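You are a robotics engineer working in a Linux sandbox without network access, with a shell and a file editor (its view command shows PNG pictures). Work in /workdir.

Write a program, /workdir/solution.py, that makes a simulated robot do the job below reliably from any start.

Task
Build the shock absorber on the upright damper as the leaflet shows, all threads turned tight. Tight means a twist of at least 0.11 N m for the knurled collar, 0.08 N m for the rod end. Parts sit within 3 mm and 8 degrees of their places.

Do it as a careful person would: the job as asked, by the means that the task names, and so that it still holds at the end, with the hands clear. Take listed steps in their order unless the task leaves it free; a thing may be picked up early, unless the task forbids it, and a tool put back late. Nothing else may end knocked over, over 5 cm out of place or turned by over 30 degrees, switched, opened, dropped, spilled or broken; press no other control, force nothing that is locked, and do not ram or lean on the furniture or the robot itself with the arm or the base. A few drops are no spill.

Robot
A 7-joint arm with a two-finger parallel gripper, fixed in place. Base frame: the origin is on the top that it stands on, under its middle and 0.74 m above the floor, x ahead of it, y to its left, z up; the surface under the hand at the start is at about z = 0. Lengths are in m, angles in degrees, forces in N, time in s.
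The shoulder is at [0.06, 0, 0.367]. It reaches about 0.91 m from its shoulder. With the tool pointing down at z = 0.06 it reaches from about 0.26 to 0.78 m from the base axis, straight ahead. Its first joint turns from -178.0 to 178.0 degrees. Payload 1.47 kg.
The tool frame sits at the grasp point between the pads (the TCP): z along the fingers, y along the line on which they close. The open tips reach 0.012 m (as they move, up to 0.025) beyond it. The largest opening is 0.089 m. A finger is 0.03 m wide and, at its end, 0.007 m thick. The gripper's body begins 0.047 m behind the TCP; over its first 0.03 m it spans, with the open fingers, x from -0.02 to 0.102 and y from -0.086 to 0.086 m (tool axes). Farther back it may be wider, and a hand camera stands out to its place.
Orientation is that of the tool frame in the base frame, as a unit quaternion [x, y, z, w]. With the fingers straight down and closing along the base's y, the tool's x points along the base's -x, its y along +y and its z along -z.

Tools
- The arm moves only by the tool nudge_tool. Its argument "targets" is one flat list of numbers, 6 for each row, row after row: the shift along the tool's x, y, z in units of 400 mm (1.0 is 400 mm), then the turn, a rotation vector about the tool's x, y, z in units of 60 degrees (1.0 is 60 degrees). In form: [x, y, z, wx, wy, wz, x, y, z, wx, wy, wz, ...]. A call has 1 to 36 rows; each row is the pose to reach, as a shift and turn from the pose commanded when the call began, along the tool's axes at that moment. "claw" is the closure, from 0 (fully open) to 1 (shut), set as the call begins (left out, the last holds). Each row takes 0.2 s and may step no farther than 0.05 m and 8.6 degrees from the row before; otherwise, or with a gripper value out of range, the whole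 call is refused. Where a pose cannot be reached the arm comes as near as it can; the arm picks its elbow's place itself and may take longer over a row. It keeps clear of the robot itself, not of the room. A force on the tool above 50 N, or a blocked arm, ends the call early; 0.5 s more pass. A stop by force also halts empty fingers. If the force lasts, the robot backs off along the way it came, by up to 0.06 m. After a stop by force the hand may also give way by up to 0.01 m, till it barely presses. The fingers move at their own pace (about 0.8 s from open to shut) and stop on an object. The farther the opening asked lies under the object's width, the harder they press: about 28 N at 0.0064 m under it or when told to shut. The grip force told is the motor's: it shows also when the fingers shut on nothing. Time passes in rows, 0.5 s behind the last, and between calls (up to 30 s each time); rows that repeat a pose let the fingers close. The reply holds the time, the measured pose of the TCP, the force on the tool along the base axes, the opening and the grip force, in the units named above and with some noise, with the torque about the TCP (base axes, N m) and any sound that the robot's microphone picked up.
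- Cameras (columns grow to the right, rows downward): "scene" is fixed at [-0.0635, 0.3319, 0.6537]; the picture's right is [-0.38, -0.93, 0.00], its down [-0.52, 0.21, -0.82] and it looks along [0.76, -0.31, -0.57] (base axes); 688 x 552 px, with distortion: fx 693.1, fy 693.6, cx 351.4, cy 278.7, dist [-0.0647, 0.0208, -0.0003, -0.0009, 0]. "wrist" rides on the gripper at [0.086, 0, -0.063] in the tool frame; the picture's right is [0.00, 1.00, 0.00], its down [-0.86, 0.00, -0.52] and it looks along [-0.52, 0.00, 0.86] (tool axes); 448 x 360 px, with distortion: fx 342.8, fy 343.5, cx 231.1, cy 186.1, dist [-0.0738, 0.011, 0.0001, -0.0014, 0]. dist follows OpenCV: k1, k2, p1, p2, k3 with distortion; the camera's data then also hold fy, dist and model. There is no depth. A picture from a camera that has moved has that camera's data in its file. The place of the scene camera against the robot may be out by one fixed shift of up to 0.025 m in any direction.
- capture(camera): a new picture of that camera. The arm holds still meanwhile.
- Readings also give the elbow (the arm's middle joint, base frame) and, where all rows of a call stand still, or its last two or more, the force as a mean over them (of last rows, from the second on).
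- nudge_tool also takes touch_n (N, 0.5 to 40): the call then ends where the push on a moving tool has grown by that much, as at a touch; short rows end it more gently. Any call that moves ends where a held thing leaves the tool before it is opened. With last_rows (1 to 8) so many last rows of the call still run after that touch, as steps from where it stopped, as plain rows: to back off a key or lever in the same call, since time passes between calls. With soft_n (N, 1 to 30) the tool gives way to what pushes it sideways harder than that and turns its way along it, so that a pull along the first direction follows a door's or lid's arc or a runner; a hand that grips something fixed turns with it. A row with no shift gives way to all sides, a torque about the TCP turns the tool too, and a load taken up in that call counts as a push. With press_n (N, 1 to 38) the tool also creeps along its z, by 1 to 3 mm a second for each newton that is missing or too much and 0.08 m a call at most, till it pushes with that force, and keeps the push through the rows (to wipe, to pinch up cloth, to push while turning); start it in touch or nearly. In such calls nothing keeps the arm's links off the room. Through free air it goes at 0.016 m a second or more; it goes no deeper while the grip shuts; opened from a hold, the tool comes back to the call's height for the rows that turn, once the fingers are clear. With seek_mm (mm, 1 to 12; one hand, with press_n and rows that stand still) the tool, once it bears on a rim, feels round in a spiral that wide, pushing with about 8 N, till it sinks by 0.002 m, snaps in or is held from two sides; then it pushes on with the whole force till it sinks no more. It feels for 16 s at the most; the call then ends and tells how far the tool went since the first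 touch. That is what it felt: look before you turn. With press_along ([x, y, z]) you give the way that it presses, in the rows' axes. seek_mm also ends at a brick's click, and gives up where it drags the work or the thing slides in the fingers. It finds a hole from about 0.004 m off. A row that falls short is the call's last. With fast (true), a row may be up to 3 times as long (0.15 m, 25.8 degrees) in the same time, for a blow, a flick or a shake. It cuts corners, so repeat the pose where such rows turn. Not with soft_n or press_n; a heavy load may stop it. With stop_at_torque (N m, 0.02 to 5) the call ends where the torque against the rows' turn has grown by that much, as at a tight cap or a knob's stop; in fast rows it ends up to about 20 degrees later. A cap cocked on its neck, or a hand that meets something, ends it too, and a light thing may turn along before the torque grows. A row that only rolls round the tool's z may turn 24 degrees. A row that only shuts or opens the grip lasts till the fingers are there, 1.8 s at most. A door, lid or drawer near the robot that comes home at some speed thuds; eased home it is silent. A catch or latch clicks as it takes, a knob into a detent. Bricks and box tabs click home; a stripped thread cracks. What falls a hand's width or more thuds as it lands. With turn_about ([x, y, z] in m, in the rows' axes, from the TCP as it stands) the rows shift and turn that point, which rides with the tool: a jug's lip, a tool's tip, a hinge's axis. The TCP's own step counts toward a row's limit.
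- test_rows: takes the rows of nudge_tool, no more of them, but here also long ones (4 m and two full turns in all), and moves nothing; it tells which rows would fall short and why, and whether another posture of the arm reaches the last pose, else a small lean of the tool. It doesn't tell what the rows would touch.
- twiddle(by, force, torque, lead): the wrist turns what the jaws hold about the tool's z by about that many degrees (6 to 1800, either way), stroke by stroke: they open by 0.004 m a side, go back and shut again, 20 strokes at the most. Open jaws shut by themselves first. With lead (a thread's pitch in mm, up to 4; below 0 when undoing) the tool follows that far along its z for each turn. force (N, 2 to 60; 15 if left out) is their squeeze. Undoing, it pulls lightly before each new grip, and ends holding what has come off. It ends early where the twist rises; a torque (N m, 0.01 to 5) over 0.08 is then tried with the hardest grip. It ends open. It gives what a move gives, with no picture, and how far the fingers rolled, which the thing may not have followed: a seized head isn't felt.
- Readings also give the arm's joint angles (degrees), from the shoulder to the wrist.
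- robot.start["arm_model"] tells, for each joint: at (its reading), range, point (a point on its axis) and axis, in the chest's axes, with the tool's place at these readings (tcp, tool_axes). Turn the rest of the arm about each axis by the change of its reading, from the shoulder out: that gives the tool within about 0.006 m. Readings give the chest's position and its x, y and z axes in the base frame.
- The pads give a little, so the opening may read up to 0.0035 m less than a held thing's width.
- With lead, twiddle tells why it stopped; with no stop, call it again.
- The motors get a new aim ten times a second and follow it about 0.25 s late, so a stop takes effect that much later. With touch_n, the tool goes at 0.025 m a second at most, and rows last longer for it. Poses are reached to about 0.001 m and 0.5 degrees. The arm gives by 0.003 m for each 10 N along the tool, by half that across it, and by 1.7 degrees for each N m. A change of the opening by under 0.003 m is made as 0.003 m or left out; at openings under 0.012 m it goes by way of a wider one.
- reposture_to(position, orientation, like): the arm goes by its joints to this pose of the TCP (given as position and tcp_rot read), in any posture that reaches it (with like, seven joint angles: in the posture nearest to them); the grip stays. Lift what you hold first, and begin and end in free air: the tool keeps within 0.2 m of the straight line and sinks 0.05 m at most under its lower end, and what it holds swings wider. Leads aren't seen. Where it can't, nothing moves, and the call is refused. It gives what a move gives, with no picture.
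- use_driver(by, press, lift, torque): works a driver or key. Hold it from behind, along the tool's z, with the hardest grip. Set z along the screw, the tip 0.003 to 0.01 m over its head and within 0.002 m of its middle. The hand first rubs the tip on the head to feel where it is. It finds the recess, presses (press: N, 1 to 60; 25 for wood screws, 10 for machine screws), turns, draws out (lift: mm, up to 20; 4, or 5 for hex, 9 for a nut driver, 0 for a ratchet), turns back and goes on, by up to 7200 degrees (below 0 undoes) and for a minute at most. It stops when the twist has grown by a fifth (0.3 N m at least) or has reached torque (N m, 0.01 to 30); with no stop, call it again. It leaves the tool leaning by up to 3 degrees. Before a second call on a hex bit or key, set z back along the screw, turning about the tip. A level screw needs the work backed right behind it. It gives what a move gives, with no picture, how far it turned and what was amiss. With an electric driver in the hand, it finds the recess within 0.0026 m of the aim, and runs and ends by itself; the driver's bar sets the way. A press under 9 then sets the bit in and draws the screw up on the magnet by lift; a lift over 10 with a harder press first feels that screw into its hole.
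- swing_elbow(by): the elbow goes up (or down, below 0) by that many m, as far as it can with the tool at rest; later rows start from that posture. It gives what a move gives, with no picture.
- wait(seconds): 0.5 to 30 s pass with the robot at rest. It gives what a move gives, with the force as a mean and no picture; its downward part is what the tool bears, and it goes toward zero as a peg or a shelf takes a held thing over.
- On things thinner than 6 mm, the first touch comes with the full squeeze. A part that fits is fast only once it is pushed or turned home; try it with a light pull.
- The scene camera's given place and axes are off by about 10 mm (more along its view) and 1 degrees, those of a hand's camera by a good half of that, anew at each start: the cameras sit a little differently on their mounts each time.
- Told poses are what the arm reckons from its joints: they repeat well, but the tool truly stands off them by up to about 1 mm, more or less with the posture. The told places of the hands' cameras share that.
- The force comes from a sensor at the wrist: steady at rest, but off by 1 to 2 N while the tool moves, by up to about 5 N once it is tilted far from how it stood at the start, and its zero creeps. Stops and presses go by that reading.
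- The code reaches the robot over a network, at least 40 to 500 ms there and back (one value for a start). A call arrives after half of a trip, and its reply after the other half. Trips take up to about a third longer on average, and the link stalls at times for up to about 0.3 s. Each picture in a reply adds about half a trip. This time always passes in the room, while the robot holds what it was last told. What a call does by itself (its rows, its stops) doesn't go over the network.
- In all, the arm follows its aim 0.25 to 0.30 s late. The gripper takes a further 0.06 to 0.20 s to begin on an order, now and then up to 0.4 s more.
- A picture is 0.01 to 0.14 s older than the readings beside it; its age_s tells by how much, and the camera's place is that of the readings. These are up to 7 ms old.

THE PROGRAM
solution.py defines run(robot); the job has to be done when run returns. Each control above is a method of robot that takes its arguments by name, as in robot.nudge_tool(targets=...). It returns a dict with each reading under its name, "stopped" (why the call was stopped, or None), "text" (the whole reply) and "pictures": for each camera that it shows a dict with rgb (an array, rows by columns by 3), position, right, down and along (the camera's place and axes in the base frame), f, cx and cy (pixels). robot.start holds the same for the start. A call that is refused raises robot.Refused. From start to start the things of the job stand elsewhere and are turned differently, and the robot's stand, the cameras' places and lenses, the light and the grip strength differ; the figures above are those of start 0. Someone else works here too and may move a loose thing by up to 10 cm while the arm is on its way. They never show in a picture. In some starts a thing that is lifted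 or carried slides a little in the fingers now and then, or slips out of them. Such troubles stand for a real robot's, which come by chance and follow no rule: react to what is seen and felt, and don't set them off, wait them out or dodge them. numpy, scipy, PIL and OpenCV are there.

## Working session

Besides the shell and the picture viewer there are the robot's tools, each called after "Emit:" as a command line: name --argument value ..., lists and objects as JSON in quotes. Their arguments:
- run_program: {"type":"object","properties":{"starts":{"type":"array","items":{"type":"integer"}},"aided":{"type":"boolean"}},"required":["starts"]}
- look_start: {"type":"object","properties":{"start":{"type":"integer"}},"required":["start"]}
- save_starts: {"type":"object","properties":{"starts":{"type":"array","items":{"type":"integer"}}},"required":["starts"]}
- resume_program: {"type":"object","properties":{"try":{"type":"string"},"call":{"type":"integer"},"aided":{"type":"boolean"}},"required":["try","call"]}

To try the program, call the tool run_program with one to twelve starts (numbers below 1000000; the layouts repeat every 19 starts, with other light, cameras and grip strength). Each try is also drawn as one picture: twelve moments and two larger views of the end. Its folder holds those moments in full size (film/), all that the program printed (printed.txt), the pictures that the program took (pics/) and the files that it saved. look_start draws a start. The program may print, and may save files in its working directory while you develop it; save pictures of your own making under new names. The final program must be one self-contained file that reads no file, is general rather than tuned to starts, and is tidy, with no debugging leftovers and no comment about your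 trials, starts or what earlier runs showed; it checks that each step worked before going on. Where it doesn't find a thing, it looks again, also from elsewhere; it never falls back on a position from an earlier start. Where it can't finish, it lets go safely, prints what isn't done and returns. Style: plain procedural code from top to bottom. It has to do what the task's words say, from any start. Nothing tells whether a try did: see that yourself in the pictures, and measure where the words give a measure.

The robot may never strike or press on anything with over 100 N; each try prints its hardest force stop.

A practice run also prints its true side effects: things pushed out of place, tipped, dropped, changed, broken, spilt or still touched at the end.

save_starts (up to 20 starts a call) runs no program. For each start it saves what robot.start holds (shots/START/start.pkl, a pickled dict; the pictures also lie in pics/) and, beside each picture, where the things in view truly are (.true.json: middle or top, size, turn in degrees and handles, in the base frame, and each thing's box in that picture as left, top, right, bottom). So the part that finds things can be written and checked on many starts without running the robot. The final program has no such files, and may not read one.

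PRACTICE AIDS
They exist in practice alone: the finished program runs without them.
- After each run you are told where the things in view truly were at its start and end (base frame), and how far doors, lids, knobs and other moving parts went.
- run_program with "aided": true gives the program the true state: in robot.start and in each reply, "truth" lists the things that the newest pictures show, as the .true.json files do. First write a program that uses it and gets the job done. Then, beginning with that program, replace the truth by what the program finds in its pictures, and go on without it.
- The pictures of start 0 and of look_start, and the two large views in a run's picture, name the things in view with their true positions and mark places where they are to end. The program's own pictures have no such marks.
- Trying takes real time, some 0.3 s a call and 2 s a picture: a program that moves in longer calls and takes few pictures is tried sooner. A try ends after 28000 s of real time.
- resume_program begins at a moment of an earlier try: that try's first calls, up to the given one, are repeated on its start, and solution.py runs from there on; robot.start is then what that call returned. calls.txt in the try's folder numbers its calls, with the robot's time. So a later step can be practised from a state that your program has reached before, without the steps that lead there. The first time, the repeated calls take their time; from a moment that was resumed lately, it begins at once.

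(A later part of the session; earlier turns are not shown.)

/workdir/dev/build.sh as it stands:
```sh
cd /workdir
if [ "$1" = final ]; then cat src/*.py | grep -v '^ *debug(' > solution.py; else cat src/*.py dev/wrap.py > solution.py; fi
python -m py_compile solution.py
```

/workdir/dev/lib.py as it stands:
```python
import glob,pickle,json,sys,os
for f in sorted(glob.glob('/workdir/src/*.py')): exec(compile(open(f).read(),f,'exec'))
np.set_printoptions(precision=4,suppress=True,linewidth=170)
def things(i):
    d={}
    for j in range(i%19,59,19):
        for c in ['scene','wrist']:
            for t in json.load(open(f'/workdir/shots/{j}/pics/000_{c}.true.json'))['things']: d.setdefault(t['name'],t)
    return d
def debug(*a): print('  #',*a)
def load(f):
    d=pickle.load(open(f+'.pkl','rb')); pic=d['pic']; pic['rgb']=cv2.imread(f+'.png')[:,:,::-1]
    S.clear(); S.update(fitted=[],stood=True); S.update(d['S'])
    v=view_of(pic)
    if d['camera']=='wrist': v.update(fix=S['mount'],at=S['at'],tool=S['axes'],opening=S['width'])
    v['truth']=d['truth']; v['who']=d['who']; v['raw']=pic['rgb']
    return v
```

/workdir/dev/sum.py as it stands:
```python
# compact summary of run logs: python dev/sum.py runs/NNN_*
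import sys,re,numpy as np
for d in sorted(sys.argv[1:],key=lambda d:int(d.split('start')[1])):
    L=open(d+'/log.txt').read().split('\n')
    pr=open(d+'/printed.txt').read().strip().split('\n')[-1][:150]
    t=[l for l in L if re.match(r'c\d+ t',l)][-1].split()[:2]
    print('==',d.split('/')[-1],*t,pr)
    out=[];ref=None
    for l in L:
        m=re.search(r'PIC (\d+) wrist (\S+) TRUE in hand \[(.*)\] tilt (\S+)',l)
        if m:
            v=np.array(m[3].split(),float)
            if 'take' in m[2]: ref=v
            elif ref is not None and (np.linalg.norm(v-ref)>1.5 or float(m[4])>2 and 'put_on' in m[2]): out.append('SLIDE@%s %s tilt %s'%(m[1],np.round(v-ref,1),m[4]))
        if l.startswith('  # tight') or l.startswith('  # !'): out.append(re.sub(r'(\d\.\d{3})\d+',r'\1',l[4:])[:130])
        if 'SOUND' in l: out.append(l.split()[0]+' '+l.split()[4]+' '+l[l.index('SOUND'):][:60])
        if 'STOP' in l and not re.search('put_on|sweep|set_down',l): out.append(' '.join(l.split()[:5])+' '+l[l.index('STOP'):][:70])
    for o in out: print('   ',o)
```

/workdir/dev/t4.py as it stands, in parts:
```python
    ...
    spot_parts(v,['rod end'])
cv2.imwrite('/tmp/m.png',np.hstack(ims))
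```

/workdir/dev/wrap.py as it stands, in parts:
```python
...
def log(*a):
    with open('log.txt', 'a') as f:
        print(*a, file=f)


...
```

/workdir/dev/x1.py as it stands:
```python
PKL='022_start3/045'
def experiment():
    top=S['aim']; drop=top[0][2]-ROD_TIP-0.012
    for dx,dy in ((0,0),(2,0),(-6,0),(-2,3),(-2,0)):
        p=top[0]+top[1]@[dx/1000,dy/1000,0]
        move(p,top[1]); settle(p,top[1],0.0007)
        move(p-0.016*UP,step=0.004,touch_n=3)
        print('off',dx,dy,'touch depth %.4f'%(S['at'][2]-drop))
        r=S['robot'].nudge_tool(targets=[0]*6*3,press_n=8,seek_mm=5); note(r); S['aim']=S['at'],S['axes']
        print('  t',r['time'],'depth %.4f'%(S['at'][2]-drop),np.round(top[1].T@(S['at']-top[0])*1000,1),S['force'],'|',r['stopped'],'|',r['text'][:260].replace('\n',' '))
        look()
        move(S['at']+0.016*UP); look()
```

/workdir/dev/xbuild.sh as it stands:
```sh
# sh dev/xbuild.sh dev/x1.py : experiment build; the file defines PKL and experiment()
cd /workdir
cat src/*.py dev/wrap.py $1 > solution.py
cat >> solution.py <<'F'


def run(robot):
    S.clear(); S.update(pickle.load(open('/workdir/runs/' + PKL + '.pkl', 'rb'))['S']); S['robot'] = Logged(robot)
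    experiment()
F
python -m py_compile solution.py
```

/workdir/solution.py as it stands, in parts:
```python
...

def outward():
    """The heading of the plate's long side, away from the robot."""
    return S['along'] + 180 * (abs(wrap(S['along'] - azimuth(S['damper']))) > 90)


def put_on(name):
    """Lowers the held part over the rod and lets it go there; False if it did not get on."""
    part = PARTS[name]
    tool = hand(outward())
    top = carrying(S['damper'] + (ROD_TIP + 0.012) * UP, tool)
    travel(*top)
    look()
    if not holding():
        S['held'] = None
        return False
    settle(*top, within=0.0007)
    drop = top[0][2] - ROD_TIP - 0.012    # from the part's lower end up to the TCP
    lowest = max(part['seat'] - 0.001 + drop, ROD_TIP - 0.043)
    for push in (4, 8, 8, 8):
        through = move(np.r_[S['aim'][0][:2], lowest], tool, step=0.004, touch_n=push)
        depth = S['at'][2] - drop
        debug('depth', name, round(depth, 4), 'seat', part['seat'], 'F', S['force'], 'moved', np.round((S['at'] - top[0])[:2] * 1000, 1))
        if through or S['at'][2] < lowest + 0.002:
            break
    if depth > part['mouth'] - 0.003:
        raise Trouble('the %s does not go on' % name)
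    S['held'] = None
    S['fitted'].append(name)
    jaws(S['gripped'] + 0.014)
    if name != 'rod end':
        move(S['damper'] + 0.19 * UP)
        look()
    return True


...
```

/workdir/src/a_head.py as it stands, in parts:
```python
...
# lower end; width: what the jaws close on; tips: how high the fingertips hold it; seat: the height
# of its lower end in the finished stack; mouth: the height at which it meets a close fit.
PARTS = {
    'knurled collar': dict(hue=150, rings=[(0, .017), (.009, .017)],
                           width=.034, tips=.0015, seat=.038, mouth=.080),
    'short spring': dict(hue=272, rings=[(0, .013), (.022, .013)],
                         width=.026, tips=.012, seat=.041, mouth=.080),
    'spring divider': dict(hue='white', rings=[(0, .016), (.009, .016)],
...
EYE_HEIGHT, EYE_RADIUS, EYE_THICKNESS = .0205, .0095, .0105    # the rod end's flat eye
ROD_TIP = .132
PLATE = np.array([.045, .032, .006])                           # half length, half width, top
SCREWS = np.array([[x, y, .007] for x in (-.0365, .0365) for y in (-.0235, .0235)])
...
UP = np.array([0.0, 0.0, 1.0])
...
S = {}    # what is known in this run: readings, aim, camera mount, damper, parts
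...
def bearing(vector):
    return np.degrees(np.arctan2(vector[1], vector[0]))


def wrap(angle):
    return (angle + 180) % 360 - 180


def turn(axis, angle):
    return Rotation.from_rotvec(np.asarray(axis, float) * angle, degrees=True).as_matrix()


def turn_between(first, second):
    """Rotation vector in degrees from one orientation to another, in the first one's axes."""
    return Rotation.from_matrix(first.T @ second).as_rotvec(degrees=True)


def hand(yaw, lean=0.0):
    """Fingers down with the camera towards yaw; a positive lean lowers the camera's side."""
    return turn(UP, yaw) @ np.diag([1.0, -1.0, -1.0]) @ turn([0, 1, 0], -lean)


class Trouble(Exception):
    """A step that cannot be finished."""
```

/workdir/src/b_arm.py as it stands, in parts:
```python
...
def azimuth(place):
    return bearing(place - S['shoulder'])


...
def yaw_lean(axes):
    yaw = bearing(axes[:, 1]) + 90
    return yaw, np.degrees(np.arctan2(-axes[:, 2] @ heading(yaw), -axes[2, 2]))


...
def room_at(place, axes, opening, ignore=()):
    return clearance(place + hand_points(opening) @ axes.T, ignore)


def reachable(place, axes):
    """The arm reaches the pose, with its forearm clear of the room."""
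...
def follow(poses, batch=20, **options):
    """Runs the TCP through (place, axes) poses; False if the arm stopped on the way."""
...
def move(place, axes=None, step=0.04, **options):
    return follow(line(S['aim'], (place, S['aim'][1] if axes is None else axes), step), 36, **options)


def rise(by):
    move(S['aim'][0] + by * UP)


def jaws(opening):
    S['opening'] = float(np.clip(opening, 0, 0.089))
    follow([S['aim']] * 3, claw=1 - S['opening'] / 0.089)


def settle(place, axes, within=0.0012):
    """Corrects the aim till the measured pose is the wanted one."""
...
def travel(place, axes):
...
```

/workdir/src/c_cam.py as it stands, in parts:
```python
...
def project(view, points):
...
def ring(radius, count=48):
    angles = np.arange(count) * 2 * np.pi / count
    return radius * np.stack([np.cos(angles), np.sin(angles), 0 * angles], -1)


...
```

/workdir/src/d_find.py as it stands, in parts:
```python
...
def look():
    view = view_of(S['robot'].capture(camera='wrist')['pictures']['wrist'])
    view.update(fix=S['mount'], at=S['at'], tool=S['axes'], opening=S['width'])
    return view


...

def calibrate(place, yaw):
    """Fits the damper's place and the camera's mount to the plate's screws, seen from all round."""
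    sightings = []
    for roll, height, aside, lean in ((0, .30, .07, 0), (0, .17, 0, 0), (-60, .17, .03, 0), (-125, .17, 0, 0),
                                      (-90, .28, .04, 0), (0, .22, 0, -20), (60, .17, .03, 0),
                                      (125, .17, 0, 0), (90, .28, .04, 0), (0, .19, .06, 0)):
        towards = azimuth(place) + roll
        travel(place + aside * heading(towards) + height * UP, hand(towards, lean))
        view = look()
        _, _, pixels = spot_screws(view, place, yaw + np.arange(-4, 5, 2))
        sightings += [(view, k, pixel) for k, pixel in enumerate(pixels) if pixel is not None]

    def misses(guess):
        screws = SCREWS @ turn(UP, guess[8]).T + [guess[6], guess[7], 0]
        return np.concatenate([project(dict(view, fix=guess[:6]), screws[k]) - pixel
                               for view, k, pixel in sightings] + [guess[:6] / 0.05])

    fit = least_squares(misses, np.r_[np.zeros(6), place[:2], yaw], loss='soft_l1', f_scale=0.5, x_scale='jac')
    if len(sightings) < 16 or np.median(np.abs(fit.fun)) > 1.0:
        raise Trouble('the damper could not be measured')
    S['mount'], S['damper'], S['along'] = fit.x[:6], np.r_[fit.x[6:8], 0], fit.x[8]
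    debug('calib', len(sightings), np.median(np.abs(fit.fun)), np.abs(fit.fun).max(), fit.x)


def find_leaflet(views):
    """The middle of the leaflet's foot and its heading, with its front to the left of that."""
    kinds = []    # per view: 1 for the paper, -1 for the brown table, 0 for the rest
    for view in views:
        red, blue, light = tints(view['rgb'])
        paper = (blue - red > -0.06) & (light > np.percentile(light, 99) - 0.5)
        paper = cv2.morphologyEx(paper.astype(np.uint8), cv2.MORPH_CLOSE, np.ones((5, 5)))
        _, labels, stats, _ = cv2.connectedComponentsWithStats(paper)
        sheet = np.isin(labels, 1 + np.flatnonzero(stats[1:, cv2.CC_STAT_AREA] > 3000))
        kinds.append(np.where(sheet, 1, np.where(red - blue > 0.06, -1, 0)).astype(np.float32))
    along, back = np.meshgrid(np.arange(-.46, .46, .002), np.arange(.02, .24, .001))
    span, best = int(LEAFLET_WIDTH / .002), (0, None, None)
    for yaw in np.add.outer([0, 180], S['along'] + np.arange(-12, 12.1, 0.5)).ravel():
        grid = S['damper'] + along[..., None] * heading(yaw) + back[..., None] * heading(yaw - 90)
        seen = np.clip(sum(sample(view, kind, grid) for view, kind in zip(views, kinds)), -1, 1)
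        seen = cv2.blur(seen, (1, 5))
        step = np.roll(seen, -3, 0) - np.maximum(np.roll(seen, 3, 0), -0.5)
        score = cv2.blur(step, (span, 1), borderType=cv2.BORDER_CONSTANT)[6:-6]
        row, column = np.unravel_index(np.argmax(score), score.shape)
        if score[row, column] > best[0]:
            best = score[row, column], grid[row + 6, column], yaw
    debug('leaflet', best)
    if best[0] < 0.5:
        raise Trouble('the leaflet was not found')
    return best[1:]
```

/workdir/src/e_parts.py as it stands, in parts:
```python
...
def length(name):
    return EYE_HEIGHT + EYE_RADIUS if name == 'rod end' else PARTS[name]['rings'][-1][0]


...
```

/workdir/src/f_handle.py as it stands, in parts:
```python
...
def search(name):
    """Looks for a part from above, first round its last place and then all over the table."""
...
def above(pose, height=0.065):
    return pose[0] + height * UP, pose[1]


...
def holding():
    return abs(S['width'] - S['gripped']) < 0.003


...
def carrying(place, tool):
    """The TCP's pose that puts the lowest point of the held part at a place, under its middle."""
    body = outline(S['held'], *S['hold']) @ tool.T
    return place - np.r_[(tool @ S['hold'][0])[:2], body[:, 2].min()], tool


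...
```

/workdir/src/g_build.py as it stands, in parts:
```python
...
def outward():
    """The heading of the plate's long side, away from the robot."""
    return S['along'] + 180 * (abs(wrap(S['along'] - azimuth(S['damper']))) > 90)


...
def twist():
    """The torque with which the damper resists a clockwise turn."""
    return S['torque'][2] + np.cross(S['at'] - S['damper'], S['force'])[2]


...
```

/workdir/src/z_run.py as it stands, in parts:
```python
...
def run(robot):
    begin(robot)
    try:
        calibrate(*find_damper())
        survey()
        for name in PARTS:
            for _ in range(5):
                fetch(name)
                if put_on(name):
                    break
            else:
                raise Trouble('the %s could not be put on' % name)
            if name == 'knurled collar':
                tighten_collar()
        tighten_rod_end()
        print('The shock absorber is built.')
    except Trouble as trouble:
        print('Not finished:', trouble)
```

Emit:
resume_program --try "022_start3" --call 261 --aided true

```text
start 3: the program ran to its end; ended at 544 s after 35 calls; force stops 1, the hardest at 50 N; side effects: shock end is still touched; picture: runs/023_start3/film.png
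truly, at the start (base frame, m): short spring middle [0.413, 0.375, 0.011], turned 116.0 degrees; spring divider middle [0.302, 0.055, 0.005], turned -100.0 degrees; bump stop middle [0.571, 0.379, 0.007], turned -56.0 degrees; long spring middle [0.481, 0.306, 0.024], turned 85.0 degrees; spring cup middle [0.326, 0.265, 0.006], turned 80.0 degrees; knurled collar middle [0.384, 0.162, 0.005], turned -24.0 degrees; rod end middle [0.296, 0.196, 0.006], turned -121.0 degrees
truly, at the end (base frame, m): short spring middle [0.413, 0.243, 0.052], turned 119.0 degrees; spring divider middle [0.413, 0.244, 0.065], turned -65.0 degrees; bump stop middle [0.414, 0.244, 0.088], turned -56.0 degrees; long spring middle [0.413, 0.244, 0.09], turned 93.0 degrees; spring cup middle [0.413, 0.244, 0.116], turned 81.0 degrees; knurled collar middle [0.414, 0.244, 0.037], turned -15.0 degrees; rod end middle [0.416, 0.252, 0.153], turned 45.0 degrees; leaflet middle [0.544, 0.086, 0.133], turned -135.0 degrees
off 0 0 touch depth 0.1295
  t 489.6 depth 0.1276 [-2.1  1.4 16.4] [ 0.1  0.3 -0.2] | stopped in row 3: it sank and bears again, or is held from two sides; the commanded pose is now the measured one | time: 489.6 position: [0.4126, 0.2428, 0.1655] tcp_rot: [0.922, 0.387, 0.006, -0.005] ft_force: [0.1, 0.3, -0.2] mean force: [-1.62, 0.61, 7.04] torque: [-0.03, -0.05, -0.03] grip_width: 0.0101 grasp_force: 27.9 joint angles: [54.2, 8.2, -19.5, 137.9, 5.8, 33.
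off 2 0 touch depth 0.1299
  t 497.5 depth 0.1303 [-3.5  1.2 13.7] [-1.7 -0.6  2.8] | stopped in row 3: the force on the tool passed its limit at 50 N (the readings are from after the stop); the commanded pose is now the measured one | time: 497.5 position: [0.4115, 0.2419, 0.1682] tcp_rot: [0.926, 0.379, 0.0, -0.002] ft_force: [-1.7, -0.6, 2.8] mean force: [-1.29, -0.39, 7.13] torque: [-0.06, -0.1, -0.44] grip_width: 0.0108 grasp_force: 27.7 joint angles: [53.7, 8.0, -19.0, 137.4, 4.8, 35.1
off -6 0 touch depth 0.1336
  t 519.6 depth 0.1318 [-4.1  1.8 12.2] [-16.8  -2.4  11.7] | None | time: 519.6 position: [0.4115, 0.241, 0.1697] tcp_rot: [0.926, 0.376, -0.011, -0.001] ft_force: [-16.8, -2.4, 11.7] mean force: [-0.71, -0.76, 7.32] torque: [-0.16, 0.54, 0.03] grip_width: 0.0101 grasp_force: 27.5 joint angles: [51.3, 8.2, -16.8, 136.2, 4.6, 3
off -2 3 touch depth 0.1340
  t 530.5 depth 0.1261 [ 1.6  6.2 17.9] [-0.3  0.7  0.6] | stopped in row 3: it sank and bears again, or is held from two sides; the commanded pose is now the measured one | time: 530.5 position: [0.4186, 0.242, 0.164] tcp_rot: [0.922, 0.387, 0.002, -0.001] ft_force: [-0.3, 0.7, 0.6] mean force: [-0.64, -0.37, 6.28] torque: [-0.05, -0.04, -0.01] grip_width: 0.0101 grasp_force: 27.7 joint angles: [50.1, 9.3, -15.9, 136.5, 4.5, 34.4
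off -2 0 touch depth 0.1340
  t 542.6 depth 0.1259 [ 2.3 -2.  18.1] [-0.5  1.2  0.8] | stopped in row 3: it sank and bears again, or is held from two sides; the commanded pose is now the measured one | time: 542.6 position: [0.4133, 0.2483, 0.1638] tcp_rot: [0.924, 0.383, 0.0, -0.005] ft_force: [-0.5, 1.2, 0.8] mean force: [-0.98, -0.19, 6.16] torque: [-0.04, -0.05, -0.01] grip_width: 0.0101 grasp_force: 27.5 joint angles: [49.6, 9.2, -14.5, 136.5, 5.0, 34.6
```

```bash
cd /workdir; python - <<'E'
exec(open('dev/lib.py').read())
import re
for s in range(6):
    d='runs/022_start%d'%s
    fs=sorted(glob.glob(d+'/*.pkl'))
    P=[pickle.load(open(f,'rb')) for f in fs]
    D=P[-1]['S']['damper']; sh=P[-1]['S']['shoulder']
    tr=np.mean([p['truth']['knurled collar']['centre'] for p in P[-8:] if 'knurled collar' in p['truth']],0)
    az=bearing(D-sh); R=turn(UP,az)
    out=[]
    for p in P:
        if p['who'].startswith('look<put_on') and p['S']['held'] in p['truth']:
            t=np.array(p['truth'][p['S']['held']]['centre'])-tr
            out.append('%s(%.0f,%.0f)'%(p['S']['held'][:2]+p['S']['held'][-1],*(p['S']['axes'].T@t*1000)[:2]))
    print(s,'damper err rad,tan',(R.T@(D-tr)*1000)[:2].round(1),'part-rod in tool xy',*out)
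    L=[re.search(r'depth (\D+) ([\d.]+) seat \S+ F (\[.*?\])',l) for l in open(d+'/log.txt') if '# depth' in l]
    print('    ',' '.join('%s:%.1f'%(m[1][:2]+m[1][-1],float(m[2])*1000) for m in L))
E
```

```text
0 damper err rad,tan [0.1 1. ] part-rod in tool xy knr(1,0) shg(-0,1) spr(0,-1) bup(1,0) log(-2,0) spp(-0,-0) rod(-1,-0)
     knr:72.7 knr:64.1 shg:51.8 spr:62.6 bup:128.3 bup:82.0 log:73.7 log:65.8 spp:109.7 rod:127.8
1 damper err rad,tan [0.1 1. ] part-rod in tool xy knr(1,-1) shg(-2,-1) spr(1,-2) bup(-0,-2) log(-2,-1) spp(1,-2)
     knr:73.4 knr:62.8 shg:52.7 spr:71.4 spr:69.6 spr:66.7 spr:66.6 bup:128.4 bup:121.9 bup:83.0 log:65.9 spp:128.5 spp:109.7
2 damper err rad,tan [-0.9  0.3] part-rod in tool xy knr(1,-1) shg(0,0) spr(1,-1) bup(0,-1) log(-0,0) spp(1,-1) rod(-2,-1)
     knr:72.2 knr:62.8 shg:73.5 shg:52.5 spr:62.6 bup:128.3 bup:82.2 log:65.8 spp:128.8 spp:128.5 spp:127.4 spp:123.0 rod:128.2
3 damper err rad,tan [0.1 1.6] part-rod in tool xy knr(1,-3) shg(-1,-2) spr(1,-2) bup(1,-2) log(-0,-3) spp(0,-3) rod(3,-2)
     knr:74.0 knr:63.4 shg:51.1 spr:70.4 spr:69.7 spr:68.7 spr:67.3 bup:129.1 bup:129.1 bup:128.8 bup:128.5 log:73.3 log:65.9 spp:128.5 spp:128.7 spp:128.2 spp:110.3 rod:129.7 rod:129.4
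4 damper err rad,tan [1.5 0.5] part-rod in tool xy knr(-1,-0) shg(-0,-0) spr(1,-0) bup(1,-1) log(-0,-0) spp(0,-1) rod(-0,0)
     knr:72.3 knr:63.2 shg:52.1 spr:70.5 spr:62.2 bup:128.4 bup:128.5 bup:82.2 log:65.3 spp:122.5 spp:109.7 rod:128.3
5 damper err rad,tan [-0.   1.1] part-rod in tool xy knr(1,-1) shg(-1,-0) spr(-0,-1) bup(0,-1) log(1,-2) spp(2,-2) rod(-1,-1)
     knr:62.9 shg:52.4 spr:62.5 bup:128.3 bup:82.7 log:73.4 log:65.9 spp:128.1 spp:109.9 rod:129.7 rod:128.1
```

```bash
cd /workdir && python - <<'E'
exec(open('dev/lib.py').read())
rows=[]
for s in (3,0):
    d='runs/022_start%d'%s
    fs=sorted(glob.glob(d+'/*.pkl'))
    P=[pickle.load(open(f,'rb')) for f in fs]
    F=P[-1]['S']; ims=[]
    for f,p in zip(fs,P):
        if 'calibrate' in p['who']:
            v=load(f[:-4]); v['fix']=F['mount']
            c=project(v,F['damper']+ROD_TIP*UP); ci=c.astype(int)
            if not (20<ci[0]<428 and 20<ci[1]<340): ims.append(np.zeros((140,140,3),np.uint8)); continue
            im=cv2.resize(v['raw'][ci[1]-14:ci[1]+14,ci[0]-14:ci[0]+14,::-1],None,fx=5,fy=5,interpolation=cv2.INTER_CUBIC)
            for z in (ROD_TIP,ROD_TIP-.006):
                q=project(v,F['damper']+z*UP+ring(.0025,24))
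                for a in q: cv2.circle(im,tuple((((a-ci+14)+.5)*5).astype(int).tolist()),0,(0,0,255),1)
            cv2.putText(im,'%d'%wrap(yaw_lean(S['axes'])[0]-azimuth(F['damper'])),(2,12),0,.4,(0,255,255))
            ims.append(im)
    rows.append(np.hstack(ims))
cv2.imwrite('/tmp/m.png',np.vstack(rows))
E
```

```text
(no output)
```

View /tmp/m.png

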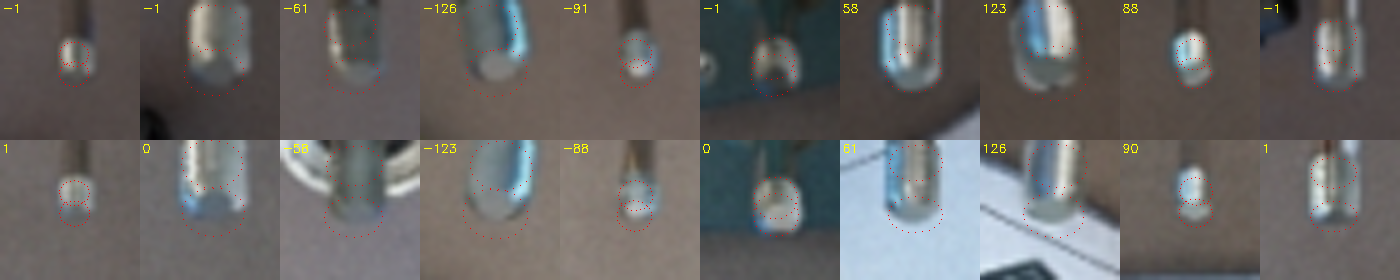

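```bash
cd /workdir && grep -h -B1 -E '# depth (bump|spring cup|spring div)' runs/022_start3/log.txt runs/022_start2/log.txt | grep -E '^c' | sed -E 's/ j \[[^]]*\]//; s/stopped in row//; s/move<put_on//; s/touch_n//' | cut -c1-165 | head -22
```

```text
c154 t321 nud 21  {'': 4} p [413.3 244.2  96.8] yl 45.3 0.1 e [ 0.2 -1.   7.8] F [0.2, 0.0, -0.2] T [0.0, 0.03, -0.01] w 0.0313 STOP  21: the force on the tool chang
c155 t322 nud 2  {'': 8} p [413.6 244.2  96.1] yl 45.3 0.1 e [0.3 0.  7.1] F [0.2, -0.2, -0.7] T [0.02, 0.03, 0.0] w 0.0313 STOP  2: the force on the tool changed by
c156 t324 nud 2  {'': 8} p [413.8 244.5  95.1] yl 45.3 0.1 e [0.2 0.3 6.1] F [-0.3, -0.7, -0.2] T [-0.01, 0.03, -0.01] w 0.0313 STOP  2: the force on the tool change
c157 t325 nud 2  {'': 8} p [413.5 244.4  93.7] yl 45.3 0.1 e [-0.3 -0.1  4.7] F [0.1, -0.4, 0.3] T [0.0, 0.06, 0.0] w 0.0313 STOP  2: the force on the tool changed b
c176 t350 nud 16  {'': 4} p [414.4 246.  157.6] yl 45.3 0.0 e [ 0.6  0.  47.1] F [0.0, -0.5, 0.3] T [0.0, 0.03, 0.0] w 0.0148 STOP  6: the force on the tool changed 
c177 t351 nud 12  {'': 8} p [414.5 246.1 157.6] yl 45.3 -0.1 e [ 0.1  0.1 47.1] F [0.2, 0.0, 0.0] T [-0.02, 0.05, -0.01] w 0.0148 STOP  3: the force on the tool chan
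c178 t352 nud 12  {'': 8} p [414.5 246.  157.3] yl 45.3 -0.1 e [ 0.  -0.1 46.8] F [0.0, 0.1, -0.4] T [-0.02, 0.0, 0.0] w 0.0148 STOP  2: the force on the tool change
c179 t353 nud 12  {'': 8} p [414.5 246.5 157. ] yl 45.3 -0.1 e [ 0.   0.5 46.5] F [0.3, 0.1, -0.2] T [-0.04, 0.06, 0.0] w 0.0148 STOP  3: the force on the tool chang
c213 t400 nud 9  {'': 4} p [413.6 244.7 157.1] yl 45.2 0.0 e [ 0.3 -0.7 19.5] F [0.6, -1.1, -1.1] T [-0.01, 0.0, 0.0] w 0.0295 STOP  6: the force on the tool changed
c214 t401 nud 5  {'': 8} p [413.9 245.2 157.3] yl 45.3 -0.1 e [ 0.3  0.5 19.7] F [0.2, 0.0, -0.4] T [-0.03, 0.03, -0.01] w 0.0295 STOP  3: the force on the tool chan
c215 t402 nud 5  {'': 8} p [413.9 244.9 156.8] yl 45.2 0.0 e [ 0.  -0.3 19.2] F [-0.2, -0.7, -0.7] T [0.0, -0.04, -0.01] w 0.0295 STOP  3: the force on the tool chan
c216 t404 nud 5  {'': 8} p [413.8 244.6 138.9] yl 45.2 -0.2 e [-0.1 -0.3  1.3] F [1.8, -2.0, 2.2] T [0.0, -0.02, 0.0] w 0.0295  
c157 t307 nud 21  {'': 4} p [414.2 -19.8  88.8] yl 0.0 0.2 e [-0.2 -0.2 -0.2] F [-0.5, 0.2, 0.7] T [-0.05, -0.05, 0.01] w 0.0311  
c193 t356 nud 16  {'': 4} p [414.7 -19.8 156.5] yl 0.1 0.0 e [ 0.3 -0.2 46.3] F [-0.3, 0.4, 0.5] T [-0.05, -0.02, 0.0] w 0.014 STOP  6: the force on the tool changed
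c194 t359 nud 12  {'': 8} p [414.4 -20.3 110.4] yl 0.1 0.0 e [-0.3 -0.5  0.2] F [-0.4, 0.3, 0.0] T [-0.05, -0.05, 0.01] w 0.014  
c229 t408 nud 9  {'': 4} p [414.4 -19.7 156.9] yl 0.1 0.0 e [ 0.7 -0.1 19.8] F [-0.1, 0.3, 0.0] T [-0.05, -0.02, 0.0] w 0.0295 STOP  6: the force on the tool changed
c230 t410 nud 5  {'': 8} p [414.7 -19.7 156.6] yl 0.1 0.0 e [ 0.3  0.  19.5] F [0.0, 0.2, -0.1] T [-0.04, 0.01, -0.01] w 0.0295 STOP  3: the force on the tool change
c231 t411 nud 5  {'': 8} p [414.6 -19.5 155.5] yl 0.1 0.0 e [-0.1  0.2 18.4] F [-0.1, 0.2, 0.0] T [-0.05, -0.01, 0.02] w 0.0295 STOP  3: the force on the tool change
c232 t412 nud 5  {'': 8} p [414.4 -19.6 151.1] yl 0.2 -0.1 e [-0.2 -0.1 14. ] F [-0.4, 0.8, 0.4] T [-0.12, -0.04, 0.01] w 0.0295 STOP  4: the force on the tool chang
```

```bash
cd /workdir && grep -E 'PIC.*put_on TRUE' runs/022_start3/log.txt | cut -c1-90; cat > dev/x1.py <<'E'
PKL='022_start3/029'
def experiment():
    top=S['aim']; drop=top[0][2]-ROD_TIP-0.012; tool=top[1]
    goal=0.120+drop
    for mode in ('soft','own'):
      for dx,dy in ((0,0),(2,0),(-3,0),(0,3)):
        p=top[0]+top[1]@[dx/1000,dy/1000,0]
        move(p,top[1]); settle(p,top[1],0.0007)
        tare=S['force']
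        out=[]
        if mode=='soft':
            move(p-0.010*UP)
            ok=move(np.r_[p[:2],goal],step=0.001,soft_n=1,touch_n=10)
            S['aim']=S['at'],S['axes']
            out.append('%s d%.1f %s F%s yl%s'%(ok,(S['at'][2]-drop)*1000,np.round(tool.T@(S['at']-top[0])*1000,1)[:2],np.round(tool.T@(S['force']-tare),1),np.round(turn_between(tool,S['axes']),1)))
        else:
            for k in range(5):
                if move(np.r_[S['aim'][0][:2],goal],tool,step=0.004,touch_n=3): 
                    out.append('ok %s F%s'%(np.round(tool.T@(S['at']-top[0])*1000,1)[:2],np.round(tool.T@(S['force']-tare),1))); break
                d0=S['at'][2]
                follow([(S['aim'][0]-0.0025*UP,tool)]*3)
                F=S['force']-tare
                out.append('d%.1f>%.1f %s F%s'%((d0-drop)*1000,(S['at'][2]-drop)*1000,np.round(tool.T@(S['at']-top[0])*1000,1)[:2],np.round(tool.T@F,1)))
                lat=F*[1,1,0]; n=np.linalg.norm(lat)
                move(np.r_[(S['aim'][0]+lat*0.00015+(0.0005*lat/n if n>0.7 else 0))[:2],S['at'][2]+0.0005])
        print(mode,dx,dy,' | '.join(out))
        move(np.r_[S['aim'][0][:2],top[0][2]]); look()
E
sh dev/xbuild.sh dev/x1.py
```

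```text
c42 PIC 016 wrist look<put_on TRUE in hand [ 0.5 -0.4 22.2] tilt 1 yaw -15.0
c133 PIC 021 wrist look<put_on TRUE in hand [ 0.   0.5 26.8] tilt 0 yaw 115.0
c152 PIC 025 wrist look<put_on TRUE in hand [ 0.9  0.1 22.2] tilt 0 yaw -68.0
c172 PIC 029 wrist look<put_on TRUE in hand [-0.4 -0.1 22.1] tilt 1 yaw -48.0
c194 PIC 033 wrist look<put_on TRUE in hand [ 0.6  0.5 31.5] tilt 0 yaw 93.0
c211 PIC 037 wrist look<put_on TRUE in hand [-0.5 -0.4 22.8] tilt 0 yaw 81.0
c261 PIC 045 wrist look<put_on TRUE in hand [ 2.   0.3 22.6] tilt 0 yaw 46.0
```

Emit:
resume_program --try "022_start3" --call 172 --aided true

```text
start 3: the program ran to its end; ended at 426 s after 74 calls; force stops 0; side effects: shock stop is still touched; picture: runs/024_start3/film.png
truly, at the start (base frame, m): short spring middle [0.413, 0.375, 0.011], turned 116.0 degrees; spring divider middle [0.302, 0.055, 0.005], turned -100.0 degrees; bump stop middle [0.571, 0.379, 0.007], turned -56.0 degrees; long spring middle [0.481, 0.306, 0.024], turned 85.0 degrees; spring cup middle [0.326, 0.265, 0.006], turned 80.0 degrees; knurled collar middle [0.384, 0.162, 0.005], turned -24.0 degrees; rod end middle [0.296, 0.196, 0.006], turned -121.0 degrees
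truly, at the end (base frame, m): short spring middle [0.413, 0.243, 0.052], turned 119.0 degrees; spring divider middle [0.414, 0.244, 0.072], turned -64.0 degrees; bump stop middle [0.414, 0.244, 0.151], turned -49.0 degrees; long spring middle [0.481, 0.306, 0.024], turned 85.0 degrees; spring cup middle [0.326, 0.265, 0.006], turned 80.0 degrees; knurled collar middle [0.414, 0.244, 0.037], turned -15.0 degrees; rod end middle [0.296, 0.196, 0.006], turned -121.0 degrees; leaflet middle [0.544, 0.086, 0.133], turned -135.0 degrees
soft 0 0 False d128.1 [-0.4  0.7] F[-0.3  0.6  0.4] yl[-0.1 -0.   0. ]
soft 2 0 False d129.9 [3.  0.2] F[-0.5  0.1 -1.3] yl[-0.1 -0.   0. ]
soft -3 0 True d119.4 [-1.2  0.9] F[ 0.2  0.1 -0.4] yl[-0.1  0.1 -0.1]
soft 0 3 False d129.1 [-0.   2.5] F[-0.2 -0.4 -0.3] yl[ 0.3  0.4 -0.2]
own 0 0 d128.8>128.7 [0.4 0.7] F[-1.6  1.  -4.3] | ok [-0.5  1. ] F[-1.4  1.  -0.1]
own 2 0 d129.9>129.9 [2.5 0. ] F[-0.8 -0.1 -4.6] | d129.7>129.7 [ 1.7 -0.2] F[ 0.4 -0.6 -4. ] | d129.7>129.7 [ 2.3 -0.1] F[-1.  -0.4 -4.1] | d129.6>129.6 [ 1.5 -0.4] F[-0.6  0.9 -4. ] | d128.8>128.8 [0.3 0.5] F[-3.7  0.8 -5.8]
own -3 0 d128.8>128.6 [-1.7  0.3] F[ 0.8  1.3 -4.8] | d123.6>122.9 [-1.4  1. ] F[ 2.7  1.6 -0.9] | ok [-1.   0.8] F[ 0.5  0.4 -0.3]
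own 0 3 d128.9>128.8 [0.1 1.8] F[-2.3 -0.4 -4.4] | d128.1>125.9 [-0.7  1.8] F[ 0.  -0.3  0.1] | d122.1>119.9 [-0.7  1.7] F[ 0.3  0.1 -0.1] | ok [-0.7  1.7] F[ 0.1  0.  -0.2]
```

```bash
cd /workdir && grep -E 'PIC.*put_on' runs/022_start3/log.txt | sed -n 2p | cut -c1-60; cat > dev/x1.py <<'E'
PKL='022_start3/017'
def experiment():
    for roll in (0,0,90,-90,150,-150,0):
        tool=hand(outward()+roll)
        jaws(0.02); travel(S['damper']+0.17*UP,tool); move(S['damper']+0.145*UP)
        out=[]
        for k in range(2):
            f0=S['force']; jaws(0.0); follow([S['aim']]*2)
            off=(S['at']-S['damper'])@tool[:,1]; F=(S['force']-f0)@tool[:,1]
            out.append('off %.2f F %.1f w %.4f'%(off*1000,F,S['width']))
            jaws(0.02); move(S['damper']+0.145*UP+off*tool[:,1])
        print(roll,*out)
        rise(0.025)
E
sh dev/xbuild.sh dev/x1.py
```

```text
c47 PIC 017 wrist look<put_on 
```

Emit:
resume_program --try "022_start3" --call 47 --aided true

```text
start 3: the program ran to its end; ended at 199 s after 85 calls; force stops 0; side effects: none; picture: runs/025_start3/film.png
truly, at the start (base frame, m): short spring middle [0.413, 0.375, 0.011], turned 116.0 degrees; spring divider middle [0.302, 0.055, 0.005], turned -100.0 degrees; bump stop middle [0.571, 0.379, 0.007], turned -56.0 degrees; long spring middle [0.481, 0.306, 0.024], turned 85.0 degrees; spring cup middle [0.326, 0.265, 0.006], turned 80.0 degrees; knurled collar middle [0.384, 0.162, 0.005], turned -24.0 degrees; rod end middle [0.296, 0.196, 0.006], turned -121.0 degrees
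truly, at the end (base frame, m): short spring middle [0.413, 0.375, 0.011], turned 116.0 degrees; spring divider middle [0.302, 0.055, 0.005], turned -100.0 degrees; bump stop middle [0.571, 0.379, 0.007], turned -56.0 degrees; long spring middle [0.481, 0.306, 0.024], turned 85.0 degrees; spring cup middle [0.326, 0.265, 0.006], turned 80.0 degrees; knurled collar middle [0.414, 0.244, 0.043], turned -15.0 degrees; rod end middle [0.296, 0.196, 0.006], turned -121.0 degrees; leaflet middle [0.544, 0.086, 0.133], turned -135.0 degrees
0 off 1.30 F 1.8 w 0.0047 off 1.23 F -0.6 w 0.0047
0 off 1.09 F 2.3 w 0.0047 off 1.09 F -0.3 w 0.0047
90 off -0.66 F -2.6 w 0.0047 off -0.38 F 0.1 w 0.0047
-90 off 0.45 F 2.5 w 0.0047 off 0.59 F 0.3 w 0.0047
150 off -1.33 F -2.7 w 0.0047 off -1.28 F -0.9 w 0.0047
-150 off -0.69 F -1.7 w 0.0047 off -0.69 F 0.2 w 0.0047
0 off 1.09 F 2.6 w 0.0047 off 1.02 F 2.0 w 0.0047
```

```bash
cd /workdir; tail -8 runs/022_start0/log.txt | cut -c1-100;  cat > dev/x1.py <<'E'
PKL='022_start0/051'
def experiment():
    S['aim']=S['at'],S['axes']
    p=S['aim'][0]-0.07*UP
    move(p); idle=twist(); jaws(0.0015)
    y=yaw_lean(S['aim'][1])[0]
    out=[]
    for k in range(1,16):
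        move(p,hand(y-1.5*k)); out.append('%.2f/%.0f'%(twist()-idle,wrap(yaw_lean(S['axes'])[0]-y)))
    print(*out)
    r=S['robot'].twiddle(by=60,force=60,torque=1.5); print(r['text'][:600])
    look()
E
ls runs/022_start0/*.pkl | tail -1; sh dev/xbuild.sh dev/x1.py
```

```text
c356 t655 nud 1 sweep<screw<tighten_rod_end  p [565.1 -19.4 161.7] yl -1.0 0.2 e [-1.  -0.2  0.1] F 
  # twist 0.149 turned 2162 yaw -2
c357 t656 nud 1 sweep<screw<tighten_rod_end  p [565.2 -19.4 161.7] yl -2.7 0.3 e [-0.9 -0.2  0.1] F 
  # twist 0.479 turned 2164 yaw -4
c358 t658 nud 3 jaws<screw<tighten_rod_end {'claw': 0.607} p [566.1 -19.1 161.4] yl -3.8 0.2 e [ 0. 
  # tight rod end 0.477777888049458 2163.5845038817038 -3.584503881703876
c359 t659 nud 2 move<rise<tighten_rod_end  p [565.1 -18.8 230.6] yl -3.8 0.2 e [-1.   0.4 -1. ] F [-
c360 PIC 051 wrist look<tighten_rod_end 
runs/022_start0/051.pkl
```

Emit:
resume_program --try "022_start0" --call 360

```text
start 0: the program ran to its end; ended at 679 s after 19 calls; force stops 0; side effects: none; picture: runs/026_start0/film.png
truly, at the start (base frame, m): short spring middle [0.599, -0.086, 0.011], turned 87.0 degrees; spring divider middle [0.512, 0.079, 0.005], turned -142.0 degrees; bump stop middle [0.387, 0.057, 0.007], turned 68.0 degrees; long spring middle [0.672, 0.147, 0.024], turned 160.0 degrees; spring cup middle [0.676, 0.072, 0.006], turned 105.0 degrees; knurled collar middle [0.582, 0.12, 0.005], turned -11.0 degrees; rod end middle [0.456, 0.036, 0.006], turned -103.0 degrees; leaflet middle [0.531, -0.219, 0.133], turned -180.0 degrees
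truly, at the end (base frame, m): short spring middle [0.565, -0.02, 0.052], turned 10.0 degrees; spring divider middle [0.565, -0.02, 0.065], turned -154.0 degrees; bump stop middle [0.565, -0.02, 0.088], turned 68.0 degrees; long spring middle [0.566, -0.02, 0.09], turned 146.0 degrees; spring cup middle [0.565, -0.02, 0.116], turned 98.0 degrees; knurled collar middle [0.565, -0.02, 0.037], turned -22.0 degrees; rod end middle [0.565, -0.02, 0.138], turned 0.0 degrees; leaflet middle [0.531, -0.219, 0.133], turned -180.0 degrees
0.57/-0 0.64/-2 0.50/-4 0.51/-5 0.47/-6 0.51/-8 0.49/-9 0.48/-11 0.47/-12 0.49/-14 0.44/-15 0.49/-17 0.46/-18 0.44/-20 0.45/-22
time: 679.2
position: [0.566, -0.0199, 0.1618]
tcp_rot: [0.731, -0.682, 0.001, -0.002]
ft_force: [-0.1, 0.9, 0.6]
mean force: [-0.52, 0.78, 0.62]
torque: [-0.12, -0.02, 0.01]
grip_width: 0.0249
grasp_force: 0.1
joint angles: [5.3, 20.7, -7.8, 120.0, 4.5, 39.4, 80.6]
elbow: [0.212, 0.0069, 0.6229]
chest position: [-0.0, 0.0, 0.3669]
chest axes: [[1.0, 0.0, 0.0], [0.0, 1.0, 0.0], [0.0, 0.0, 1.0]]
fingers rolled: 60.0
strokes: 1
```

```bash
cd /workdir && python - <<'E'
p='src/d_find.py'
s=open(p).read()
a=s.index('    def misses(guess):'); b=s.index('def find_leaflet')
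s=s[:a]+'''    def misses(mount, middle, yaw):
        screws = SCREWS @ turn(UP, yaw).T + [*middle[:2], 0]
        return np.concatenate([project(dict(view, fix=mount), screws[k]) - pixel
                               for view, k, pixel in sightings] + [mount / 0.05])

    options = dict(loss='soft_l1', f_scale=0.5, x_scale='jac')
    fit = least_squares(lambda x: misses(x[:6], x[7:], x[6]), np.r_[np.zeros(6), yaw, place[:2]], **options)
    if len(sightings) < 16 or np.median(np.abs(fit.fun)) > 1.0:
        raise Trouble('the damper could not be measured')
    S['damper'], S['along'] = np.r_[fit.x[7:], 0], fit.x[6]
    debug('calib', len(sightings), np.median(np.abs(fit.fun)), np.abs(fit.fun).max(), fit.x)
    feel_rod()
    fit = least_squares(lambda x: misses(x[:6], S['damper'], x[6]), fit.x[:7], **options)
    S['mount'] = fit.x[:6]
    debug('calib', len(sightings), np.median(np.abs(fit.fun)), np.abs(fit.fun).max(), fit.x, S['damper'])


'''+s[b:]
s=s.replace('''def calibrate(''','''def outward():
    """The heading of the plate's long side, away from the robot."""
    return S['along'] + 180 * (abs(wrap(S['along'] - azimuth(S['damper']))) > 90)


def feel_rod():
    """Shuts the jaws on the bare rod from two sides, which draws the hand exactly over it."""
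    for roll in (90, 0):
        tool = hand(outward() - roll * np.sign(wrap(outward() - azimuth(S['damper'])) + 1e-6))
        travel(S['damper'] + 0.175 * UP, tool)
        jaws(0.03)
        if not move(S['damper'] + 0.145 * UP, step=0.005, touch_n=5):
            raise Trouble('the fingers do not get round the rod')
        jaws(0)
        follow([S['aim']] * 2)
        if not 0.003 < S['width'] < 0.007:
            raise Trouble('the rod is not where it was seen')
        S['damper'] = S['damper'] + (S['at'] - S['damper']) @ tool[:, 1] * tool[:, 1]
        jaws(0.03)
        rise(0.03)
    jaws(0.089)


def calibrate(''')
open(p,'w').write(s)
E
cat > src/g_build.py <<'E'


# ---------------------------------------------------------------- building

def lower(name, place, tool):
    """Feeds the held part down the rod by touch; True once it is seated or the hand can go no lower."""
    reach = place[2] - ROD_TIP - 0.012    # from the part's lower end up to the TCP
    seat = PARTS[name]['seat'] + reach
    lowest = max(seat - 0.003, ROD_TIP - 0.043)
    probes, highest = [-0.0025, 0.0025, 0, -0.0045, 0.0045], 0
    idle, spot = S['force'], place
    for _ in range(16):
        free = move(np.r_[spot[:2], lowest], tool, step=0.004, touch_n=3)
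        touch, highest = S['at'], max(highest, S['at'][2])
        debug('depth', name, round(touch[2] - reach, 4), np.round(tool.T @ (touch - place) * 1000, 1)[:2], free)
        if not holding():
            return False
        if free or touch[2] < max(seat + 0.0015, min(seat + 0.0025, highest - 0.0013), lowest + 0.001):
            return True
        follow([(touch - 0.0025 * UP, tool)] * 3)
        push = (S['force'] - idle) * [1, 1, 0]
        debug('push', np.round(tool.T @ (S['force'] - idle), 1), round(S['at'][2] - reach, 4))
        on_tip = S['at'][2] - reach > ROD_TIP - 0.0008
        if on_tip and np.linalg.norm(push) < 1.5:
            if not probes:
                return False
            rise(0.006)
            spot = place + probes.pop(0) * tool[:, 0]
            move(np.r_[spot[:2], S['aim'][0][2]])
        else:
            spot = touch + push * (0.00015 + 0.0005 / max(np.linalg.norm(push), 1))
            move(np.r_[spot[:2], S['at'][2] + 0.0005])
    return False


def put_on(name):
    """Lowers the held part over the rod and lets it go there; False if it did not get on."""
    tool = hand(outward())
    top = carrying(S['damper'] + (ROD_TIP + 0.012) * UP, tool)
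    travel(*top)
    look()
    if not holding():
        S['held'] = None
        return False
    settle(*top, within=0.0007)
    if not lower(name, *top):
        look()
        raise Trouble('the %s does not go on' % name)
    S['held'] = None
    S['fitted'].append(name)
    if name != 'rod end':
        jaws(S['gripped'] + 0.014)
        move(S['damper'] + 0.19 * UP)
        look()
    return True


def twist():
    """The torque with which the damper resists a clockwise turn."""
    return S['torque'][2] + np.cross(S['at'] - S['damper'], S['force'])[2]


def screw(name, pose_at, yaw, span, pitch, turns, tight, gap):
    """Turns a part clockwise, stroke by stroke between the yaws of span, till it is tight."""
    turned = 0.0

    def sweep(by, step, **options):
        count = int(abs(by) / step) + 1
        feed = pitch / 360 * (S['opening'] < PARTS[name]['width'])
        return follow([pose_at(yaw + share * by, min(turned, 360 * turns) * pitch / 360 - share * by * feed)
                       for share in np.arange(1, count + 1) / count], 36 if step < 6 else 8, **options)

    while turned < 360 * (turns + 1.5):
        idle = twist()
        jaws(PARTS[name]['width'] - 0.009)
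        if abs(S['width'] - PARTS[name]['width']) > 0.0035:
            raise Trouble('the %s is not between the jaws' % name)
        creep = 0
        while yaw > span[1] + 0.5 or twist() - idle > 0.4 * tight and yaw > span[1] - 20:
            by = -2 if creep or yaw <= span[1] + 0.5 else span[1] - yaw
            stopped = not sweep(by, 4.5, **({} if by == -2 else dict(stop_at_torque=0.45 * tight)))
            if stopped:
                by, creep = wrap(yaw_lean(S['axes'])[0] - yaw - by / 2) + by / 2, 4
            yaw, turned = yaw + by, turned - by
            creep = max(creep - 1, int(twist() - idle > 0.4 * tight))
            debug('twist', round(twist() - idle, 3), 'turned', round(turned), 'yaw', round(yaw - outward()))
            if twist() - idle >= tight:
                held = twist()
                jaws(gap)
                debug('tight', name, held - twist(), turned, yaw - outward())
                return
        jaws(gap)
        sweep(span[0] - yaw, 8 if name != 'rod end' else 20)
        yaw = span[0]
    raise Trouble('the %s does not come tight' % name)


def tighten_collar():
    name, lean, pad = 'knurled collar', 22, np.array([-0.005, 0, 0.016])
    middle = S['damper'] + (PARTS[name]['seat'] + length(name) / 2) * UP

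    def pose_at(yaw, sunk):
        return middle - sunk * UP - hand(yaw, lean) @ pad, hand(yaw, lean)

    for towards in S['leaflet'][1] + 90 + np.array([-45, -30, -60, -15, 0, -75, 30, 45, 60]):
        poses = [pose_at(towards + side, 0.006) for side in (-80, -60, -30, 0, 30, 60)]
        if all(room_at(*pose, 0.046, ['damper']) > 0.004 and reachable(*pose) for pose in poses):
            break
    else:
        raise Trouble('there is no room to turn the collar')
    jaws(0.05)
    start = pose_at(towards + 60, 0)
    travel(*above(start, 0.12))
    move(*above(start, 0.02))
    if not move(*start, step=0.004, touch_n=5):
        raise Trouble('the fingers do not get round the collar')
    screw(name, pose_at, towards + 60, (towards + 60, towards - 60), 0.0015, 4, 0.22, 0.046)
    rise(0.14)
    look()


def tighten_rod_end():
    start = S['at'] - 0.001 * UP

    def pose_at(yaw, sunk):
        return start - sunk * UP, hand(yaw)

    move(start)
    screw('rod end', pose_at, outward(), (outward() + 90, outward() - 90), 0.0008, 6, 0.2, 0.035)
    rise(0.07)
    look()
E
sed -i 's/^ROD_TIP = .132/ROD_TIP = .130/; s/, mouth=\.[0-9]*)/)/' src/a_head.py
sed -i 's/ROD_TIP - 0.043/ROD_TIP - 0.041/' src/g_build.py
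sed -i 's/post_distance(points, S\[.damper.\], .004, ROD_TIP)/post_distance(points, S['"'damper'"'], .004, ROD_TIP + .002)/' src/b_arm.py
python - <<'E'
p='/workdir/src/a_head.py'
s=open(p).read()
s=s.replace("; mouth: the height at which it meets a close fit.",".")
open(p,'w').write(s)
p='/workdir/dev/sum.py'
s=open(p).read()
s=s.replace("put_on|sweep|set_down","put_on|sweep|set_down|lower")
s=s.replace("    for o in out: print('   ',o)","""    D=[re.search(r'depth (\\D+) ([\\d.]+)',l) for l in L if '# depth' in l]
    print('   ',' '.join(('' if i and D[i-1][1]==m[1] else m[1][:2]+m[1][-1]+':')+'%.1f'%(float(m[2])*1000) for i,m in enumerate(D)))
    if out: print('   ',' | '.join(o.replace('tight knurled collar','C').replace('tight rod end','R') for o in out))""")
open(p,'w').write(s)
E
sh dev/build.sh
```

```text
(no output)
```

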